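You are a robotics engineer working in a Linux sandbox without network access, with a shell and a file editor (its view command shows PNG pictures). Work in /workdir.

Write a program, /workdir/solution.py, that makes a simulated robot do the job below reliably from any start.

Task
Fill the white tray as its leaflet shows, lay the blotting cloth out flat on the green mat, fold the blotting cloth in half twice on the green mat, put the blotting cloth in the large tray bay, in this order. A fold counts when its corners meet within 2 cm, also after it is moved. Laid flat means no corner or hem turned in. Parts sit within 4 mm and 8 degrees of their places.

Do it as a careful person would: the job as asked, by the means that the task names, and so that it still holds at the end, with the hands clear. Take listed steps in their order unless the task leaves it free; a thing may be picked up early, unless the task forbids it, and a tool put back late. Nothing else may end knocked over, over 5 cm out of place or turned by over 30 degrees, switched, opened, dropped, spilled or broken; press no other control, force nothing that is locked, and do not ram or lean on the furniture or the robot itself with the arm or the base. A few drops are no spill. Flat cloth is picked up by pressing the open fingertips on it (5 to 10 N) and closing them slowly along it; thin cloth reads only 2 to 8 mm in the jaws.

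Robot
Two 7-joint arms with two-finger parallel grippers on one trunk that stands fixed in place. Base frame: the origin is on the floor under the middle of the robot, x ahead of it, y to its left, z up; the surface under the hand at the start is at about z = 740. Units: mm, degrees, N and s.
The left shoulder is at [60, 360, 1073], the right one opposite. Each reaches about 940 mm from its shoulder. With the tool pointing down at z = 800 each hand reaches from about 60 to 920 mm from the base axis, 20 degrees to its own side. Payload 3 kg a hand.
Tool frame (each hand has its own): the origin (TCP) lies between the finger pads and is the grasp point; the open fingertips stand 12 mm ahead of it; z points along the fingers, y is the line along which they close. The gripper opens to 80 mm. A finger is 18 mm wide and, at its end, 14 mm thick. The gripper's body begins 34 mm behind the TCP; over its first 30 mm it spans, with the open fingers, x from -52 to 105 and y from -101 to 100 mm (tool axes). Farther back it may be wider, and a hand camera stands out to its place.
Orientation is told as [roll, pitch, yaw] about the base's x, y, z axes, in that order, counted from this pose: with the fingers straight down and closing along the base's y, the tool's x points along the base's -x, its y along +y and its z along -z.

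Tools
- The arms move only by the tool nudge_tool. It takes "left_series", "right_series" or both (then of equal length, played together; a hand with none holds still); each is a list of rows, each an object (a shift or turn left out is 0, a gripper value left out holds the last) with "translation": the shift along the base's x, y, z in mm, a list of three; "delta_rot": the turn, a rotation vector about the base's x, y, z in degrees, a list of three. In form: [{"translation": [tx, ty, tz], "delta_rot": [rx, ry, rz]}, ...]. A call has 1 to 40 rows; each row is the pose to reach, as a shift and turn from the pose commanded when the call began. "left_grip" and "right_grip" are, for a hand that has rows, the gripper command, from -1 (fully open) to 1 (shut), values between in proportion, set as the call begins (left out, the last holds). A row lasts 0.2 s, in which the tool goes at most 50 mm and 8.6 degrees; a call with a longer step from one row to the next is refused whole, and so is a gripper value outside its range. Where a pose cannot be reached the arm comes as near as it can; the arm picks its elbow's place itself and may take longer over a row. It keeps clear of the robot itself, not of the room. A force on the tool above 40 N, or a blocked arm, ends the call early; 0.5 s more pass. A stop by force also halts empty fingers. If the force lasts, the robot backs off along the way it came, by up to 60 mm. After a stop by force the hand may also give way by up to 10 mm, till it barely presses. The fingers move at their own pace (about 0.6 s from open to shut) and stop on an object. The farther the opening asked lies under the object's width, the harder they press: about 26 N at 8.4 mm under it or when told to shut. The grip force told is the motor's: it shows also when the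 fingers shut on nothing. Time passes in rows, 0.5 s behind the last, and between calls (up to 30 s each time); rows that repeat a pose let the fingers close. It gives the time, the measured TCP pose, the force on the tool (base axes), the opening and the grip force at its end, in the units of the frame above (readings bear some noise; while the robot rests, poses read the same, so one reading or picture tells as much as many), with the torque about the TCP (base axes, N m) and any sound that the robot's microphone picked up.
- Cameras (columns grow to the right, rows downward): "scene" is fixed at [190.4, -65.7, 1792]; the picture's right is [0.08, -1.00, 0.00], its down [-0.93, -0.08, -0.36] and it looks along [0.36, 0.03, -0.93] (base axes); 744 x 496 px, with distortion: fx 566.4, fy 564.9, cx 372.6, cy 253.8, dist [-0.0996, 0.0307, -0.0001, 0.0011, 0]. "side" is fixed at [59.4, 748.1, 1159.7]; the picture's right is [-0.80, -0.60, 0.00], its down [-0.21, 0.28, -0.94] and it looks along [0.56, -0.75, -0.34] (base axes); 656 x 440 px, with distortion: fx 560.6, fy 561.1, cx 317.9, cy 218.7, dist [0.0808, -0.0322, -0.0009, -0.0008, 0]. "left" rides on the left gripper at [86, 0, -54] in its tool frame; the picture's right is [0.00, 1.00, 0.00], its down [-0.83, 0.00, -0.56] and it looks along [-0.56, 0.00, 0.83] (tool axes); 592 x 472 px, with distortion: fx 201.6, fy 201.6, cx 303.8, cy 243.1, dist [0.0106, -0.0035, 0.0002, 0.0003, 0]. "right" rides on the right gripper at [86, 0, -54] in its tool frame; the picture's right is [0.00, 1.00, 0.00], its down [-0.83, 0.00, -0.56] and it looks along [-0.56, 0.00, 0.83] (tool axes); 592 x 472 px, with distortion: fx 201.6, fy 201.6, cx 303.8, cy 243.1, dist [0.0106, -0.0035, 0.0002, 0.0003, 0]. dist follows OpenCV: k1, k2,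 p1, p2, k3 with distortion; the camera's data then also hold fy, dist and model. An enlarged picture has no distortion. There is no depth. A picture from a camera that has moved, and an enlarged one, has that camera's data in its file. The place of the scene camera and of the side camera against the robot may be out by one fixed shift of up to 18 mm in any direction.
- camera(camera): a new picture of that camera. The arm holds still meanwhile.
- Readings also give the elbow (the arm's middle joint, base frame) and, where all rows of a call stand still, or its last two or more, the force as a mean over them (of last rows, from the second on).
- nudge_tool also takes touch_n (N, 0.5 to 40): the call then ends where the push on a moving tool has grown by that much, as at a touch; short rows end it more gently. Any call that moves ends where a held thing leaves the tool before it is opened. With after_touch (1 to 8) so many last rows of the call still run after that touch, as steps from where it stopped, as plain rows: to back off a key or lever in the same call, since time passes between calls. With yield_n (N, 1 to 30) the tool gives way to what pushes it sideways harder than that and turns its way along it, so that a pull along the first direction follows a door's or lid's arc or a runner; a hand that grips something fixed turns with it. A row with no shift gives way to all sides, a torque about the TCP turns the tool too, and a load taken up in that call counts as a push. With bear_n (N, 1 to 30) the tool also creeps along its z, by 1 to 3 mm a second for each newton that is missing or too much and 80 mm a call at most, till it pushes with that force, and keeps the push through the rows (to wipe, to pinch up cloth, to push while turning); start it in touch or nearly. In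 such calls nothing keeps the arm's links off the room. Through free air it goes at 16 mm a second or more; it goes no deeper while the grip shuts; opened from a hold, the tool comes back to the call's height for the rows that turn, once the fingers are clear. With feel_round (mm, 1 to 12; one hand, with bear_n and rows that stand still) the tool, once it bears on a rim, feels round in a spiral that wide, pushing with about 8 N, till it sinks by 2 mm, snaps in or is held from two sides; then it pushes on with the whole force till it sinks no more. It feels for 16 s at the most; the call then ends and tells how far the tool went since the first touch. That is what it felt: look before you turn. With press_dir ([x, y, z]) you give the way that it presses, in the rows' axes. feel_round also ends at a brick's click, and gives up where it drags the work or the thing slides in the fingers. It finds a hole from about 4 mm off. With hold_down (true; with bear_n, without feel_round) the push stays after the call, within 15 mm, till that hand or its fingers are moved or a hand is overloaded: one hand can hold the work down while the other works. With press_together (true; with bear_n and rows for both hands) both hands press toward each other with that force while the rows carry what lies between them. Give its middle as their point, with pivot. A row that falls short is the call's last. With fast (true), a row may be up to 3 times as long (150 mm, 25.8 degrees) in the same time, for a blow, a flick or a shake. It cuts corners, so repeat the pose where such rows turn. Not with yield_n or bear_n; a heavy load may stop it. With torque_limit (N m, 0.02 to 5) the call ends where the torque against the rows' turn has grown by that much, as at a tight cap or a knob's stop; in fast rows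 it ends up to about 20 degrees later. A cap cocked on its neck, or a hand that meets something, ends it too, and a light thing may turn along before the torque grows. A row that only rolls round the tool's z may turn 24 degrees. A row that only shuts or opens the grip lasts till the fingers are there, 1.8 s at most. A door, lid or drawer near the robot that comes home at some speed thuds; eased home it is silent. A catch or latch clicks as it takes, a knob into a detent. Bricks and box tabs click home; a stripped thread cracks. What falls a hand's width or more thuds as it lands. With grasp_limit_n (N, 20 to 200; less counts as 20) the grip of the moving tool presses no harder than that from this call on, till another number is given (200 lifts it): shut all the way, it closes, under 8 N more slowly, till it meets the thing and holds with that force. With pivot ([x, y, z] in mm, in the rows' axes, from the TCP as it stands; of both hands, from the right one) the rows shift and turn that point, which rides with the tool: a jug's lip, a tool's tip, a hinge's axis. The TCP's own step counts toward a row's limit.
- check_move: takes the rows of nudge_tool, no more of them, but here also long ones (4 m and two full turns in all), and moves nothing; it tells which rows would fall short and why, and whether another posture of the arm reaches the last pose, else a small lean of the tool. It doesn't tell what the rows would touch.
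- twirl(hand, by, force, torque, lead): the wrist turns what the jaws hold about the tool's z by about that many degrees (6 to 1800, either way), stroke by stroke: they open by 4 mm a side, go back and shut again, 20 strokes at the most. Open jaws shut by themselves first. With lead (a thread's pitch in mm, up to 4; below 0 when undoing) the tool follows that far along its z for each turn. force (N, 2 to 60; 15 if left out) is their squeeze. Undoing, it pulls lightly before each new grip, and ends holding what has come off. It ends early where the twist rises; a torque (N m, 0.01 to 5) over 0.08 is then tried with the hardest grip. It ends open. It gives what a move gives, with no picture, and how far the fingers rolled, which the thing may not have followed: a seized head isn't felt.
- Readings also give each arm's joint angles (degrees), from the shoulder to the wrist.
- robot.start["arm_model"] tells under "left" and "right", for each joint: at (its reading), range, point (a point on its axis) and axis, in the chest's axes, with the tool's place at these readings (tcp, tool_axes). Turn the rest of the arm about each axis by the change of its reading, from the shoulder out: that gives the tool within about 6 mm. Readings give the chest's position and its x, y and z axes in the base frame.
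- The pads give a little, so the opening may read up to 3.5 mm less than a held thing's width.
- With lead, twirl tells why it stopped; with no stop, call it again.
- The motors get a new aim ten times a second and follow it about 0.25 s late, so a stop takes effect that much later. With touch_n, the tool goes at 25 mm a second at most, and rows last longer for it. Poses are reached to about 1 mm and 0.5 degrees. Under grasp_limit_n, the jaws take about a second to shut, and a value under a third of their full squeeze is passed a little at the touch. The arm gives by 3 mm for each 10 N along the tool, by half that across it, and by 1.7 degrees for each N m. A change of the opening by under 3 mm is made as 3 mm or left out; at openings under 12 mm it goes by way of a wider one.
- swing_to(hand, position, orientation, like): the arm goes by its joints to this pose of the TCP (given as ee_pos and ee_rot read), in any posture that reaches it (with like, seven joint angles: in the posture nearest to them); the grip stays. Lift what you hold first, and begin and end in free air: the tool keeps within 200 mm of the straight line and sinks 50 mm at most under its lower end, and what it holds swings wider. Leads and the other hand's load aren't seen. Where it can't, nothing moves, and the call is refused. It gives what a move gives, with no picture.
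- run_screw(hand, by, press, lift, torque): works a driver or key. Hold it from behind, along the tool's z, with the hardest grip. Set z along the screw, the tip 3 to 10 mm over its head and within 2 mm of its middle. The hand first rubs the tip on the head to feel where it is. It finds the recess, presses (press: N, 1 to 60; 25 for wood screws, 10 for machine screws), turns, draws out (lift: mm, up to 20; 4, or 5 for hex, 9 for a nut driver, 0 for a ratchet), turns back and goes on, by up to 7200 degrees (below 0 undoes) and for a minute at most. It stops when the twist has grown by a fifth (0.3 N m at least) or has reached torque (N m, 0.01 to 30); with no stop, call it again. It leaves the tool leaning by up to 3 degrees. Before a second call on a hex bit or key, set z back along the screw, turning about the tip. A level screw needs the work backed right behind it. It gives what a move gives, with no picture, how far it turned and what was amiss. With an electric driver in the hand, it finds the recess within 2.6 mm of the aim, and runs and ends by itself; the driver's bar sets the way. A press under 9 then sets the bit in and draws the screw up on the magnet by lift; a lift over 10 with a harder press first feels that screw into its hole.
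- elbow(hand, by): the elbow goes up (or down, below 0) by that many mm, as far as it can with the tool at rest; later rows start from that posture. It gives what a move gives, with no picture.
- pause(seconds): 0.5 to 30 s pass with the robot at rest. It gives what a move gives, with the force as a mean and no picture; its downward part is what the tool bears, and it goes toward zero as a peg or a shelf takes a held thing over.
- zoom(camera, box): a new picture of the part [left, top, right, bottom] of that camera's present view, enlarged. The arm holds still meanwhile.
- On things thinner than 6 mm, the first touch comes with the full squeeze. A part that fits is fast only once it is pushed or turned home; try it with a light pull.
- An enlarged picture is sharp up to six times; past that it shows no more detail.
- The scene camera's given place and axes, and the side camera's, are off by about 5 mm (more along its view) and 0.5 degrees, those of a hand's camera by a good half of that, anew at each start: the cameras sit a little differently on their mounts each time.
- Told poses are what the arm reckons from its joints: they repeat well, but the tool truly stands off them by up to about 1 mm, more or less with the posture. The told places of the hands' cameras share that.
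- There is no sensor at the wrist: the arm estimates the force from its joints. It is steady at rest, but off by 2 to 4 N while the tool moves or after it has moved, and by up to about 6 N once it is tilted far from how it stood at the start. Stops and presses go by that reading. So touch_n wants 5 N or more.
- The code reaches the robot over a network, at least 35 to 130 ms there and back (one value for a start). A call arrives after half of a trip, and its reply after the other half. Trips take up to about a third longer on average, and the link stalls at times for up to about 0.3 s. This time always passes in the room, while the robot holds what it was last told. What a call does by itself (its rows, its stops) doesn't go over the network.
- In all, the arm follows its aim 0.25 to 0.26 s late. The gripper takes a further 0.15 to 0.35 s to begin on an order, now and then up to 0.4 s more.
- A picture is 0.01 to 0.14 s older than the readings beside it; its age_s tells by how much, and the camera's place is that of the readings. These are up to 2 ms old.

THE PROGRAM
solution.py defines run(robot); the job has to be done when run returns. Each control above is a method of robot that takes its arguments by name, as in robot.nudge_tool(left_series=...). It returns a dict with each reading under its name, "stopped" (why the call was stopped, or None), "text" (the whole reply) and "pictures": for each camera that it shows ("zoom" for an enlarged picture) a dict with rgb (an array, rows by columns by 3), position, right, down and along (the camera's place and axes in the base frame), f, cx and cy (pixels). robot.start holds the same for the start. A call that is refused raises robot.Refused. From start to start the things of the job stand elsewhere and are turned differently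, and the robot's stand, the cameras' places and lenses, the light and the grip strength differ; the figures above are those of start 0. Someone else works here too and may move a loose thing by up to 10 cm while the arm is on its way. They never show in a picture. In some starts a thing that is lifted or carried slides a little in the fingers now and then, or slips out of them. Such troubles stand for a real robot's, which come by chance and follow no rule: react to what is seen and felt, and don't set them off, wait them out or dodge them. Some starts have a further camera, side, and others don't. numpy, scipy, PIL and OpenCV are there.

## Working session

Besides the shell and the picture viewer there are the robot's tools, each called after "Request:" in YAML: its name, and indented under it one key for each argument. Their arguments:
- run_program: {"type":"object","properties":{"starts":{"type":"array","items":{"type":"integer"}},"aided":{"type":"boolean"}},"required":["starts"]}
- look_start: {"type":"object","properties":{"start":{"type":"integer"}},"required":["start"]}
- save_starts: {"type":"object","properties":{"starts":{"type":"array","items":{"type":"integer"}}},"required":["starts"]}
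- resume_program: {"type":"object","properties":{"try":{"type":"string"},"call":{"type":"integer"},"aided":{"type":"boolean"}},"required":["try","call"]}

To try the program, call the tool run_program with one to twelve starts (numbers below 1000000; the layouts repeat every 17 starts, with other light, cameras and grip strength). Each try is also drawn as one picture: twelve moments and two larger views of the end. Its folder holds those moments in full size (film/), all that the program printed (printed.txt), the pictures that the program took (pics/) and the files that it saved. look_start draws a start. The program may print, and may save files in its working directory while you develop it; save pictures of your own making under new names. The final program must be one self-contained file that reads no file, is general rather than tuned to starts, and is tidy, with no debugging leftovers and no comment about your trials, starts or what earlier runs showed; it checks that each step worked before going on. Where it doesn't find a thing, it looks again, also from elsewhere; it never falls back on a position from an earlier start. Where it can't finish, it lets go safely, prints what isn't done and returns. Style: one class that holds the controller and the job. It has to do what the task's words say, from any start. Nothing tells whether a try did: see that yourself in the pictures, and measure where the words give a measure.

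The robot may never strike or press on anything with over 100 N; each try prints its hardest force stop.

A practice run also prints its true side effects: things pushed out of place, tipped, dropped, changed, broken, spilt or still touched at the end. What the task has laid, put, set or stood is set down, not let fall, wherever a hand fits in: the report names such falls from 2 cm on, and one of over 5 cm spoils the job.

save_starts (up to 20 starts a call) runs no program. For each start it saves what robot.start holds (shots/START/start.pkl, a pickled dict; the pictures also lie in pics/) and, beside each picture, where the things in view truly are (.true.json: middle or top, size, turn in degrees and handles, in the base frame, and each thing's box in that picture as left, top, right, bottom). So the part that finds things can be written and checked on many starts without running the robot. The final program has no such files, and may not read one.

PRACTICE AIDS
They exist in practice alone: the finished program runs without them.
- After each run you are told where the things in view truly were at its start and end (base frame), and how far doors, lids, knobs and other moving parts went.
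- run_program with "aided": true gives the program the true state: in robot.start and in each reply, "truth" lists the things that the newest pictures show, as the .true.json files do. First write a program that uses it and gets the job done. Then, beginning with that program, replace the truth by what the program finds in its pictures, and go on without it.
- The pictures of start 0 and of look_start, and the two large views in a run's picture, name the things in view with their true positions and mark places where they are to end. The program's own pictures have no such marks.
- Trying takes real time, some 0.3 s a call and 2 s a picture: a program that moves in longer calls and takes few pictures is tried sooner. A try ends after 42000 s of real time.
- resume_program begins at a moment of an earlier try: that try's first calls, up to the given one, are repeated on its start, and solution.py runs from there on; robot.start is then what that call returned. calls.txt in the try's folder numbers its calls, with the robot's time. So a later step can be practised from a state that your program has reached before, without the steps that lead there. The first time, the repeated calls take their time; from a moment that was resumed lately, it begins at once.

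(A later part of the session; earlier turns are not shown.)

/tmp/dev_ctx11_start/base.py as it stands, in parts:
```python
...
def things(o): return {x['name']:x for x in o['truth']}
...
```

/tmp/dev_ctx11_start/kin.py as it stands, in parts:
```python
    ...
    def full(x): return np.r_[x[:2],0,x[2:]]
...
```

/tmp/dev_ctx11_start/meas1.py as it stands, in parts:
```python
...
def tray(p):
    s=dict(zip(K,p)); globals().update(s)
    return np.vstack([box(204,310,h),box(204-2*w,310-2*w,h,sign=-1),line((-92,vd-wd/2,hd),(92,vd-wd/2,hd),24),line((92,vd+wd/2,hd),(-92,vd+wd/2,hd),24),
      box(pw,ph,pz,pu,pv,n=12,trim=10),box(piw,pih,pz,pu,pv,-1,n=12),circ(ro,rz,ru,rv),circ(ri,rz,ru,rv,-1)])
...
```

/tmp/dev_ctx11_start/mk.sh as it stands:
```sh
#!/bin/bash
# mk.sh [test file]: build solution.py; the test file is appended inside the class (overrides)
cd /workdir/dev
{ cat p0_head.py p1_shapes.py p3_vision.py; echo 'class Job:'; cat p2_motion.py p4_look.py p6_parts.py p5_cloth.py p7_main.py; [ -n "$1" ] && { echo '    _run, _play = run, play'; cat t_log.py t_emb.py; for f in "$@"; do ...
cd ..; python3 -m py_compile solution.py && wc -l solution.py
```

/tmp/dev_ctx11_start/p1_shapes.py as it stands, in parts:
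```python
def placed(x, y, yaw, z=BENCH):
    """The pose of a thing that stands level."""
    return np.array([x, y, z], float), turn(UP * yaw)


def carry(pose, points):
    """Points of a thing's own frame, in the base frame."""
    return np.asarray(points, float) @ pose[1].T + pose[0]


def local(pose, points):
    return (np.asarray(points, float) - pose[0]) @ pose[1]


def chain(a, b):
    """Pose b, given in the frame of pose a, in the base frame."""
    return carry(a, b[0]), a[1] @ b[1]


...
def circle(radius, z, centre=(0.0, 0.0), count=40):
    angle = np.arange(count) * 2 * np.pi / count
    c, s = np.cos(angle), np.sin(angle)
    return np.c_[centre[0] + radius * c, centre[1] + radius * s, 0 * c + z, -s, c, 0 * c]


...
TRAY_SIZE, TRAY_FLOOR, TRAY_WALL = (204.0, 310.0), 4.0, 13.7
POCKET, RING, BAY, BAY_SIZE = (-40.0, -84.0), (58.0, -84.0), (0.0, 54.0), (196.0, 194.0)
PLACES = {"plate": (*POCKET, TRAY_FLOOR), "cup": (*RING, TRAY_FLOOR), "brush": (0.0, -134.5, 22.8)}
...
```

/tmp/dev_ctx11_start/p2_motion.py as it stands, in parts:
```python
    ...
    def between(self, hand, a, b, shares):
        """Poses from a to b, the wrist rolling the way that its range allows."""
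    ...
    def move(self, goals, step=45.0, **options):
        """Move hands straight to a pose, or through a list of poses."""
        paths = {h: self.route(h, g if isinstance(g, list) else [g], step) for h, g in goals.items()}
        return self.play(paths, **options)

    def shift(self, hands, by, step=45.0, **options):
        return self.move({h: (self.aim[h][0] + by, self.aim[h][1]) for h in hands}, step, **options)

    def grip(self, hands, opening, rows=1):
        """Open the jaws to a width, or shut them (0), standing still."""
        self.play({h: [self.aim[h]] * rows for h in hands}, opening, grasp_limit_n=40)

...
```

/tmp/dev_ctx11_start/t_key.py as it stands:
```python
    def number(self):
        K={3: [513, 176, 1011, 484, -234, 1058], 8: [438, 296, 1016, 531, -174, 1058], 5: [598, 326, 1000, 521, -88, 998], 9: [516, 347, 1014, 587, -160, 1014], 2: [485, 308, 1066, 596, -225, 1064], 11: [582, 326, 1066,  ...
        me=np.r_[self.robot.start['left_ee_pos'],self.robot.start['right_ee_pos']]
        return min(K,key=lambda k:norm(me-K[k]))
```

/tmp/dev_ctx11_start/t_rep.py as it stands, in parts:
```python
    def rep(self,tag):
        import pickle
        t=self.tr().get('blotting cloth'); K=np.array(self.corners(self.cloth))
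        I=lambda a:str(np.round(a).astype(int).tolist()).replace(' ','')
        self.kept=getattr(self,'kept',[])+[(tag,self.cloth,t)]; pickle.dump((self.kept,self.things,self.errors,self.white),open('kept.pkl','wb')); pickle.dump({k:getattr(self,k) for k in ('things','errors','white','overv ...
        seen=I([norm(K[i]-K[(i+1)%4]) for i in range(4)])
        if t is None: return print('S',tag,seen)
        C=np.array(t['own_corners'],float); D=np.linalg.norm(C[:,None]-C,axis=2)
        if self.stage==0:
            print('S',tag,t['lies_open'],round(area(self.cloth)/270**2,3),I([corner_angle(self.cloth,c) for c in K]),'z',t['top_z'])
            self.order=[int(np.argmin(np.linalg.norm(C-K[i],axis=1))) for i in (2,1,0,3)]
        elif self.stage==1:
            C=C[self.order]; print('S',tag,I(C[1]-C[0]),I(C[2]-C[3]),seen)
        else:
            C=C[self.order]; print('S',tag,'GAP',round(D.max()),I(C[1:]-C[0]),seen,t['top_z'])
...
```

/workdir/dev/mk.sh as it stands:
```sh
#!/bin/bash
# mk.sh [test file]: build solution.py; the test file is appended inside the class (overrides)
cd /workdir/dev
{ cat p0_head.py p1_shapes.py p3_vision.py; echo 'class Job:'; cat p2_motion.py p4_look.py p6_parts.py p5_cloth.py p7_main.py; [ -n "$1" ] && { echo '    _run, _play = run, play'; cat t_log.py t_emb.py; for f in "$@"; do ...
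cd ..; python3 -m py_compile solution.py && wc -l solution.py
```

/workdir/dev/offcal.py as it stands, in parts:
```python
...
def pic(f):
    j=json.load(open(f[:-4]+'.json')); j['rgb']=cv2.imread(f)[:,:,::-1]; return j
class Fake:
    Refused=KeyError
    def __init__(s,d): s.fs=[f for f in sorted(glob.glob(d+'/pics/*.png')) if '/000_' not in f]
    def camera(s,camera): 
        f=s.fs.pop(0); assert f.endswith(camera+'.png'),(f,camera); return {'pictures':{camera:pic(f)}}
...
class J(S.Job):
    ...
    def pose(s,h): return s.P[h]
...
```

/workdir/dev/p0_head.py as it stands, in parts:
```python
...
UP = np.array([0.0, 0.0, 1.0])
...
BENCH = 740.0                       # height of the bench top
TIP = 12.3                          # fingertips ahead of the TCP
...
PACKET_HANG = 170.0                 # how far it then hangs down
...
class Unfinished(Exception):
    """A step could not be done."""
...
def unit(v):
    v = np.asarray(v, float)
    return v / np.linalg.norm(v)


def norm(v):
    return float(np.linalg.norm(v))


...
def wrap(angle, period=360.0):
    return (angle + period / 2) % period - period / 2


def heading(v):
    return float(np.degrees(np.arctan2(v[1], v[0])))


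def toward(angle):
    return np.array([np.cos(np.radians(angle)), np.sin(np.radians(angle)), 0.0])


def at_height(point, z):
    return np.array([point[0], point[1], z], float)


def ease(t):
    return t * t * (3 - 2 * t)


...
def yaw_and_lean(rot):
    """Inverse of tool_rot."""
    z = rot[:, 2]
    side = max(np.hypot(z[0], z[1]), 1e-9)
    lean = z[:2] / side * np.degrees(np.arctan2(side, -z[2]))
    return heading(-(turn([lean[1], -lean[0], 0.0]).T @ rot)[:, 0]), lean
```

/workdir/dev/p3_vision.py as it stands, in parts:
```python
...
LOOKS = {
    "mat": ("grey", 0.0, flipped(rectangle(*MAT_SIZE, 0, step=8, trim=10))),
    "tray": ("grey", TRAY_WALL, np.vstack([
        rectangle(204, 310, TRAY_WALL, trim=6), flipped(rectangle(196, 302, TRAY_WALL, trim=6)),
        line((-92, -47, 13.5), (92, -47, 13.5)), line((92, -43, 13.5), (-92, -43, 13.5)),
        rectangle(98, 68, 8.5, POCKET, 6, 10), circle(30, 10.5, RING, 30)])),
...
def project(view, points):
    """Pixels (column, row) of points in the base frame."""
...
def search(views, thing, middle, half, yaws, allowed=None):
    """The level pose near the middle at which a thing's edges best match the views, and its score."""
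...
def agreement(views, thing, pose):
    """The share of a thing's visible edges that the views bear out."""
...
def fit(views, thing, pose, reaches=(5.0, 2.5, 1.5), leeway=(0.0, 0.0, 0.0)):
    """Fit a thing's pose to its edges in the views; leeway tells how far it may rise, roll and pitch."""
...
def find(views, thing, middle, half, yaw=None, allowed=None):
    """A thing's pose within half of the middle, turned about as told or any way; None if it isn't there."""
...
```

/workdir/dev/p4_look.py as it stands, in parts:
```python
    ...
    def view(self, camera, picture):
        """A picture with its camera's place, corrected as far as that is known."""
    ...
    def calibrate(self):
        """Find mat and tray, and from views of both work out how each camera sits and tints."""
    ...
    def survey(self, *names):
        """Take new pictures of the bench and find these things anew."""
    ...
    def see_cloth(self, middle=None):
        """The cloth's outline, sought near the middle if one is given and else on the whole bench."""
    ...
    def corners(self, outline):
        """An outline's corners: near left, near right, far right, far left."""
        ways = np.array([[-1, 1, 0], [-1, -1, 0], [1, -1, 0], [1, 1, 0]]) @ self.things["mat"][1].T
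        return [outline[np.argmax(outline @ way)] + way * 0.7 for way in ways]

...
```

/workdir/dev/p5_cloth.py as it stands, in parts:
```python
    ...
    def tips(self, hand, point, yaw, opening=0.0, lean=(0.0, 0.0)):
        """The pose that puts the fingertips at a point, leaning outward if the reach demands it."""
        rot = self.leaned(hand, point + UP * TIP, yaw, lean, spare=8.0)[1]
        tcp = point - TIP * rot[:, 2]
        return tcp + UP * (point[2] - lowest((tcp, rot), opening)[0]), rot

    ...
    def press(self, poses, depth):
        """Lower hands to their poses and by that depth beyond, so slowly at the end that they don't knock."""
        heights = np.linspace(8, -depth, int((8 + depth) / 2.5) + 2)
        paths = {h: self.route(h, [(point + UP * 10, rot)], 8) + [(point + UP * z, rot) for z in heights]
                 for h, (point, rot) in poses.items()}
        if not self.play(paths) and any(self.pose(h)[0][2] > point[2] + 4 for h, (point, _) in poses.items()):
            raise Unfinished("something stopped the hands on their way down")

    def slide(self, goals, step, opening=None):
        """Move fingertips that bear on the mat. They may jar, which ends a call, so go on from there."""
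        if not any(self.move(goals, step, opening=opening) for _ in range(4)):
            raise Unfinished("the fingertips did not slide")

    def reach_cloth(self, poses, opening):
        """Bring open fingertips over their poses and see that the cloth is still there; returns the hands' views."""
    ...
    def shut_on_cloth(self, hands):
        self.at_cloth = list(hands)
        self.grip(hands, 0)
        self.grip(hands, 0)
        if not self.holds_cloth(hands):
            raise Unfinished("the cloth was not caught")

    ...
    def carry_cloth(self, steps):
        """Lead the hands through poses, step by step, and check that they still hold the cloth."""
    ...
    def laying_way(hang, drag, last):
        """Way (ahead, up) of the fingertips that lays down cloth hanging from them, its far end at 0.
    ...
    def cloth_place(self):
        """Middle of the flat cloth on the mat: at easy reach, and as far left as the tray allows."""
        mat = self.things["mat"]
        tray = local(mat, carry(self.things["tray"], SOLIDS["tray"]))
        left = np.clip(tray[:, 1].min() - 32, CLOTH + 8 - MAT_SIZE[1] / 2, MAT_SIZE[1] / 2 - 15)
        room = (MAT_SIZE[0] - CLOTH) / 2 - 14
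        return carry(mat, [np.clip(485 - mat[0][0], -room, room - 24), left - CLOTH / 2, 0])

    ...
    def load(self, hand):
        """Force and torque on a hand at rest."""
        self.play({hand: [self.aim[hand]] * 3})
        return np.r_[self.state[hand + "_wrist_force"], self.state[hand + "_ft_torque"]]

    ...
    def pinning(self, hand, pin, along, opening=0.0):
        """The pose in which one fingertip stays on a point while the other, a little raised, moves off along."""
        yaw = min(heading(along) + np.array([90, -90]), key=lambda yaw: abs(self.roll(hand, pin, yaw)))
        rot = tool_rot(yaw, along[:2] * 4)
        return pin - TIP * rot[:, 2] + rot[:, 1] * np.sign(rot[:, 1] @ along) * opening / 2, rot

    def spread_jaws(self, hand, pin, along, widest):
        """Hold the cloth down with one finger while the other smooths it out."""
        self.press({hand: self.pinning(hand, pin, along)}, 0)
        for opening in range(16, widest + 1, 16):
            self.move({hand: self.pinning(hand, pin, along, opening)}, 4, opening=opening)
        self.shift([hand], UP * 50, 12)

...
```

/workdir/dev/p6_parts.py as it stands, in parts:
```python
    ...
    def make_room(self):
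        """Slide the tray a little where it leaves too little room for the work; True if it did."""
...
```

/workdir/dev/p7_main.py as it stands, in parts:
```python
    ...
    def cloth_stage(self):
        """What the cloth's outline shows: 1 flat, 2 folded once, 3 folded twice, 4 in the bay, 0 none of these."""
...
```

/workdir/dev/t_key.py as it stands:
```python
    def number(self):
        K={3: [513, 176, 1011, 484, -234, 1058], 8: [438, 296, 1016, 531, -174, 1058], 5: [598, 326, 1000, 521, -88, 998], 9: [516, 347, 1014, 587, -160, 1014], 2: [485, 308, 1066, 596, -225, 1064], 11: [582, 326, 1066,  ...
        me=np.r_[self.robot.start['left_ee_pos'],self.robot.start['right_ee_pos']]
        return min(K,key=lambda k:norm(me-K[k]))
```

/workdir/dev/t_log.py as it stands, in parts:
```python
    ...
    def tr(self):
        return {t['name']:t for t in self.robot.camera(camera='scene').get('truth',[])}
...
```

```bash
cd /workdir; cat > dev/offr.py <<'E'
import sys; sys.path.insert(0,'/workdir/dev')
from offcal import *
import os
class R(J):
    def __init__(s,run):
        s.d='/workdir/runs/'+run; J.__init__(s,s.d); s.w=80.; c='/tmp/cal_'+run+'.pkl'
        if os.path.exists(c): s.errors,s.white,s.things=pickle.load(open(c,'rb'))
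        else: s.calibrate(); pickle.dump((s.errors,s.white,s.things),open(c,'wb'))
        s.filled=[]; s.tray_home=s.things['tray'][:]
    def width(s,h): return s.w
    def v(s,n,w=80.):
        f=glob.glob(f'{s.d}/pics/{n:03d}_*.png')[0]; cam=f[:-4].split('_')[-1]; p=pic(f); s.w=w
        if cam in S.HANDS:
            A=np.c_[p['right'],p['down'],p['along']]; M=np.c_[[0,1,0],S.unit([-.8256,0,-.5643]),S.unit([-.5643,0,.8256])]
            U,_,V=np.linalg.svd(A@M.T); r=U@V; s.P[cam]=(np.array(p['position'])-r@[86,0,-54],r)
        return s.view(cam if cam!='zoom' else 'scene',p)
def draw(view,thing,pose,im=None,col=(0,0,255),k=2):
    if im is None: im=cv2.resize(view['rgb'][:,:,::-1].astype(np.uint8),None,fx=k,fy=k,interpolation=cv2.INTER_CUBIC)
    for u in S.project(view,S.carry(pose,S.LOOKS[thing][2][:,:3])):
        if np.abs(u).max()<3000: cv2.circle(im,tuple(((u+.5)*k-.5).round().astype(int).tolist()),1,col,-1)
    return im
def show(p): return p[0].round(1),round(S.heading(p[1][:,0]),1),p[1][:2,2].round(2)
E
cat > /tmp/t.py <<'E'
import sys; sys.path.insert(0,'/workdir/dev')
from offr import *
r=R('073_start27'); T=S.placed(478,-149,68)
v=r.v(93,49); print(r.P['left'][0], S.carry(T,[58,-84,0]))
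p=S.fit([v],'tray',T); print(show(p),S.agreement([v],'tray',p), S.carry(p,[58,-84,0]))
sc=[r.v(n) for n in (101,102,103,104)]; p=S.fit(sc,'tray',T); print(show(p), S.carry(p,[58,-84,0]))
c=S.chain(p,(np.array(S.PLACES['cup']),np.eye(3)))
for vs in (sc,[r.v(107)]):
    q=S.fit(vs,'cup',S.search(vs,'cup',c[0],25,[0])[1]); print(show(q),S.agreement(vs,'cup',q))
    q2=S.fit(vs,'cup',q,(8,5,2.5,1.5),leeway=(5,8,8)); print(' ',show(q2),S.agreement(vs,'cup',q2))
ims=[]
for v in sc+[r.v(107)]:
    u=S.project(v,c[0]+[0,0,30])
    if 0<u[0]<v['rgb'].shape[1] and 0<u[1]<v['rgb'].shape[0]:
        im=draw(v,'cup',c,k=4); x,y=(u*4).astype(int); ims.append(np.pad(im,((200,200),(200,200),(0,0)))[y:y+400,x:x+400])
v=r.v(93,49); im=draw(v,'tray',T,k=2); ims.append(im[300:700,400:800])
cv2.imwrite('/tmp/a.png',np.hstack(ims))
E
python3 /tmp/t.py
```

```text
[ 577.48 -125.59  810.45] [ 577.61 -126.69  740.  ]
(array([ 478.5, -148. ,  740. ]), 67.9, array([-0.,  0.])) 0.782608695652174 [ 578.14 -125.94  740.  ]
(array([ 478.1, -148.3,  740. ]), 67.8, array([-0.,  0.])) [ 577.78 -126.31  740.  ]
(array([ 580.5, -128.8,  744. ]), 8.7, array([ 0., -0.])) 0.6013071895424836
  (array([ 575.3, -120.2,  746.3]), 9.7, array([ 0.1 , -0.19])) 0.9161290322580645
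(array([ 585.7, -131.6,  744. ]), -0.0, array([-0., -0.])) 0.4625
  (array([ 585.2, -119.9,  749. ]), -0.7, array([-0.04, -0.22])) 0.575
```

View /tmp/a.png

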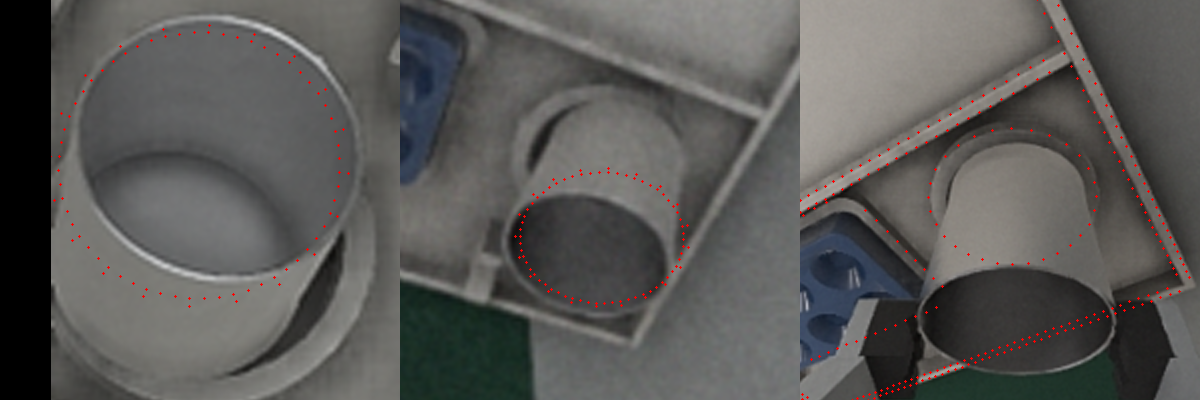

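```bash
cd /workdir; cat > /tmp/t.py <<'E'
import sys; sys.path.insert(0,'/workdir/dev')
from offr import *
def one(s):
    r=R(f'073_start{s}'); out=[]; ims=[]
    for f in sorted(glob.glob(r.d+'/pics/*.png')):
        n=int(f.split('/')[-1][:3]); cam=f[:-4].split('_')[-1]
        if cam not in S.HANDS or n<30 or n>175: continue
        v=r.v(n,49); P=r.P[cam]
        rgb=v['rgb']
        held=S.placed(*P[0][:2],0,P[0][2]-S.TIP-24)
        # fingers at 49?
        l=S.project(v,S.carry(P,[[0,28,0],[0,-28,0],[0,36,0],[0,-36,0]])).astype(int); g=[rgb[y,x].mean()/rgb.mean() for x,y in l]
        q=S.fit([v],'cup',held,(8,5,2.5,1.5),leeway=(3,0,0)); a=S.agreement([v],'cup',q)
        if max(g[:2])<0.55 and a>0.3:
            out.append(f"{s} {n} {cam} rim {S.local(P,S.carry(q,[0,0,50])).round(1)} lean {S.yaw_and_lean(P[1])[1].round()} a {a:.2f}")
            im=draw(v,'cup',q,k=1)[200:360,220:390].copy(); cv2.putText(im,f'{s}/{n}',(2,12),0,.4,(0,255,255),1); ims.append(im)
    return out,ims
from multiprocessing import Pool
I=[]
for o,ims in Pool(6).map(one,[17,18,19,20,21,22,24,25,26,27,28,29]): print('\n'.join(o)); I+=ims
while len(I)%9: I.append(I[0]*0)
cv2.imwrite('/tmp/a.png',np.vstack([np.hstack(I[i:i+9]) for i in range(0,len(I),9)]))
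E
time python3 /tmp/t.py
```

```text
17 89 left rim [ -0.9   0.7 -14.7] lean [-0.  0.] a 0.73
18 88 left rim [  0.6   0.4 -15.3] lean [ 0. -0.] a 0.77
19 65 left rim [ -4.2  -0.5 -14.8] lean [0. 0.] a 0.32
19 88 left rim [ -1.1   0.8 -13. ] lean [0. 0.] a 0.69
20 113 left rim [ -1.6   0.4 -14.4] lean [-0.  0.] a 0.75
21 56 left rim [ 12.4  -1.2 -16.2] lean [-0.  0.] a 0.38
21 82 left rim [  0.2   0.2 -14.5] lean [-0.  0.] a 0.63
21 105 left rim [ -3.5   0.5 -12.7] lean [-0.  0.] a 0.78
22 131 left rim [ -1.5   0.4 -13.6] lean [ 0. -0.] a 0.69
24 66 left rim [ -6.3   1.2 -12.8] lean [ 0. -0.] a 0.33
24 88 left rim [  2.3   0.2 -15.1] lean [ 0. -0.] a 0.69
25 75 left rim [  1.3   1.  -15. ] lean [-0. -0.] a 0.83
26 41 right rim [ 14.9  10.8 -19.8] lean [ 0. -0.] a 0.40
26 109 left rim [ -1.3   0.7 -11.8] lean [0. 0.] a 0.55

28 86 left rim [ -1.4   0.4 -13.6] lean [-0. -0.] a 0.73
29 91 left rim [ -0.1   0.5 -14.1] lean [ 0. -0.] a 0.62
real	1m10.841s
user	2m15.078s
sys	0m0.950s
```

View /tmp/a.png

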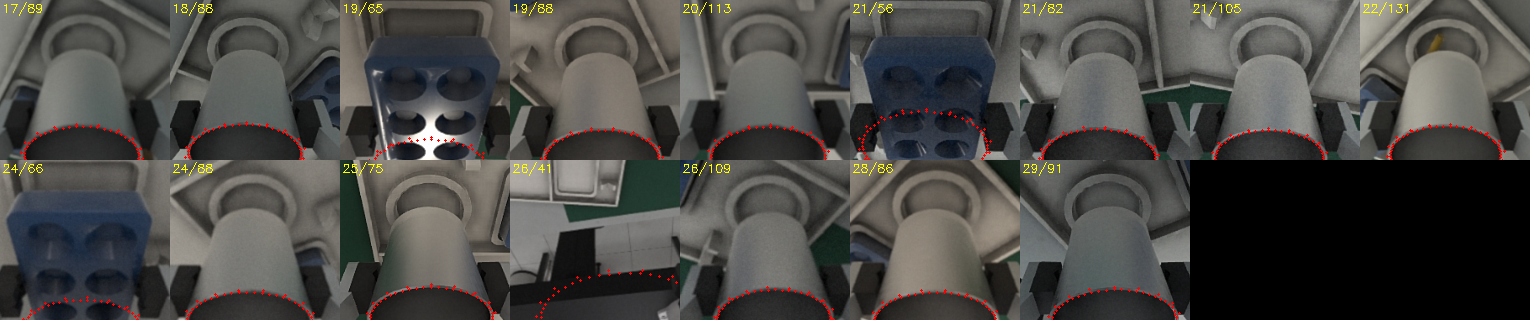

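```bash
cd /workdir; python3 - <<'E'
import cv2,numpy as np,json
ims=[]
for f,mid in (('runs/073_start17/pics/169_zoom',(590,-290)),('runs/073_start17/pics/177_zoom',(640,-290)),('runs/073_start17/pics/140_left',None),('runs/073_start17/pics/182_left',None)):
    im=cv2.imread(f+'.png'); j=json.load(open(f+'.json'))
    if mid is None: ims.append(cv2.resize(im[120:360,100:500],(800,480))[:400]); continue
    P=np.stack([*np.meshgrid(mid[0]+np.linspace(80,-80,400),mid[1]+np.linspace(160,-160,800),indexing='ij'),np.full((400,800),742.)],-1)
    q=(P-j['position'])@np.c_[j['right'],j['down'],j['along']]
    ims.append(cv2.remap(im,(q[...,0]/q[...,2]*j['f']+j['cx']).astype('f'),(q[...,1]/q[...,2]*j['f']+j['cy']).astype('f'),cv2.INTER_CUBIC))
cv2.imwrite('/tmp/a.png',np.clip(np.vstack([np.hstack(ims[:2]),np.hstack(ims[2:])])*1.4,0,255).astype('u1'))
E
```

```text
(no output)
```

View /tmp/a.png

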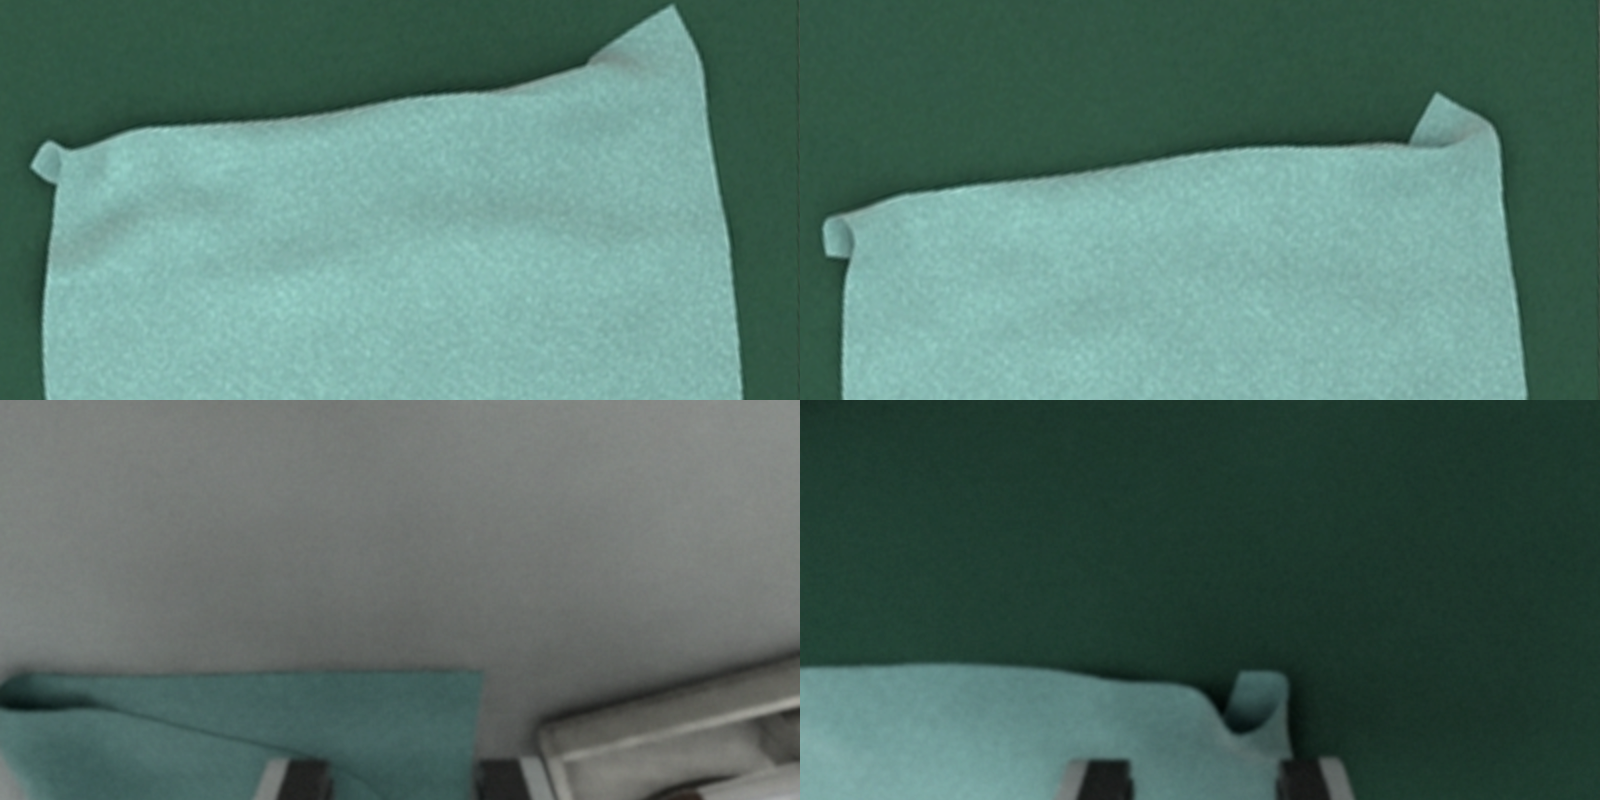

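```bash
cd /workdir
cat > dev/t_v7.py <<'E'
    def sub(self,tag,inward,hand='right'):
        r=self.robot.camera(camera=hand); t={t['name']:t for t in r.get('truth',[])}.get('blotting cloth') or self.tr().get('blotting cloth')
        if t is None: return
        C=np.array(t['own_corners'],float)[self.order]
        L=(C-carry(self.pose(hand),[0,0,TIP]))@np.c_[inward,np.cross(UP,inward),UP]
        print(self.V,str(np.round(L).astype(int).tolist()).replace(' ','')[1:-1],self.width(hand),end=' ')
    def take_corner(self, hand):
        self.DEPTH,self.PITCH,self.DRAG={'a':(26,-12,30),'b':(26,-12,70),'c':(34,-12,30),'d':(20,-12,30),'e':(26,12,30)}[self.V]
        _, opposite, _, corner = self.corners(self.cloth)
        if norm(np.array(self.tr()['blotting cloth']['own_corners']).mean(0)-opposite)>40: raise Unfinished('bad')
        inward = unit(opposite - corner)
        yaw, lean = heading(-inward), inward[:2] * self.PITCH
        spot=corner + inward * self.DEPTH
        self.reach_cloth({hand: self.tips(hand, spot, yaw, 80, lean)}, 80)
        point, rot = self.tips(hand, spot, yaw, 80, lean)
        self.press({hand: (point, rot)}, 0.8)
        for opening in (56, 32):
            self.slide({hand: (point - UP * 0.8, rot)}, 3, opening)
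        self.shut_on_cloth([hand])
        way = [spot + inward * 110 * k * k + UP * (4 + (PACKET_HANG + 75) * k) for k in ease(np.arange(1, 17) / 16)]
        self.carry_cloth([{hand: self.tips(hand, point, yaw, 0, lean)} for point in way])
        self.sub('up',inward)
        return heading(inward)
    def lay_packet(self, hand, angle, middle):
        lean, way = toward(angle)[:2] * self.PITCH, toward(angle)
        touch=middle+way*95; hang=187-self.DEPTH; end=touch-way*(hang+4)
        over=self.tips(hand,at_height(touch+way*(self.DRAG+20),BENCH+PACKET_HANG+79),angle+180,0,lean)
        self.carry_cloth([{hand:p} for p in self.between(hand,self.aim[hand],over,ease(np.arange(1,15)/14))])
        self.carry_cloth([{hand: self.tips(hand, touch-way*s+UP*z, angle+180, 0, lean)} for s,z in self.laying_way(hang,self.DRAG,6)])
        self.grip([hand], 64, 4)
        self.shift([hand], UP * 45, 15)
        self.grip([hand], 0)
        pin = end + way * 30 + UP
        self.move({hand: self.pinning(hand, pin + UP * 50, -way)}, 20)
        self.spread_jaws(hand, pin, -way, 64)
    def again(self,by):
        mid=np.mean(self.corners(self.cloth),axis=0)+by; angle=self.take_corner('right')
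        self.lay_packet('right',angle,mid); self.see_cloth(self.cloth_place()); self.rep('again')
        print('   moved',(np.mean(self.corners(self.cloth),axis=0)-mid)[:2].round())
    def put_away(self):
        yaw=self.take_corner('right'); tray=self.things['tray']
        angle=min(heading(tray[1][:,0])+np.array([45,135,225,315]),key=lambda a:abs(wrap(a-yaw)))
        self.DRAG=min(self.DRAG,30); self.lay_packet('right',angle,carry(tray,[*BAY,TRAY_FLOOR]))
    def run(self):
        import traceback
        i=[0,1,2,3,5,7,9,10,12,13,14,15].index(self.number())
        Vs=['aaa','bba','cca','dda','eea','aba','bac','cac','dad','eae','ace','bcd'][i]
        try:
            self.calibrate(); self.survey('tray','leaflet','rest',*PLACES); self.see_cloth(); self.make_room(); self.see_cloth(); self.make_room=lambda:False
            for self.stage,step in enumerate((self.spread_cloth,self.fold_across,self.fold_over,self.put_away)):
                if self.stage==3:
                    self.V=Vs[0]; self.again([25,15,0]); self.V=Vs[1]; self.again([0,0,0]); self.V=Vs[2]
                step(); self.see_cloth(carry(self.things["tray"], [*BAY, 0]) if self.stage == 3 else self.cloth_place()); self.rep(self.cloth_stage())
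                if self.cloth_stage()==0 and self.stage<2: return
        except Exception as e:
            print(traceback.format_exc()[-400:] if not isinstance(e,Unfinished) else e)
E
bash dev/mk.sh dev/t_rep.py dev/t_key.py dev/t_v7.py
```

```text
1657 solution.py
```

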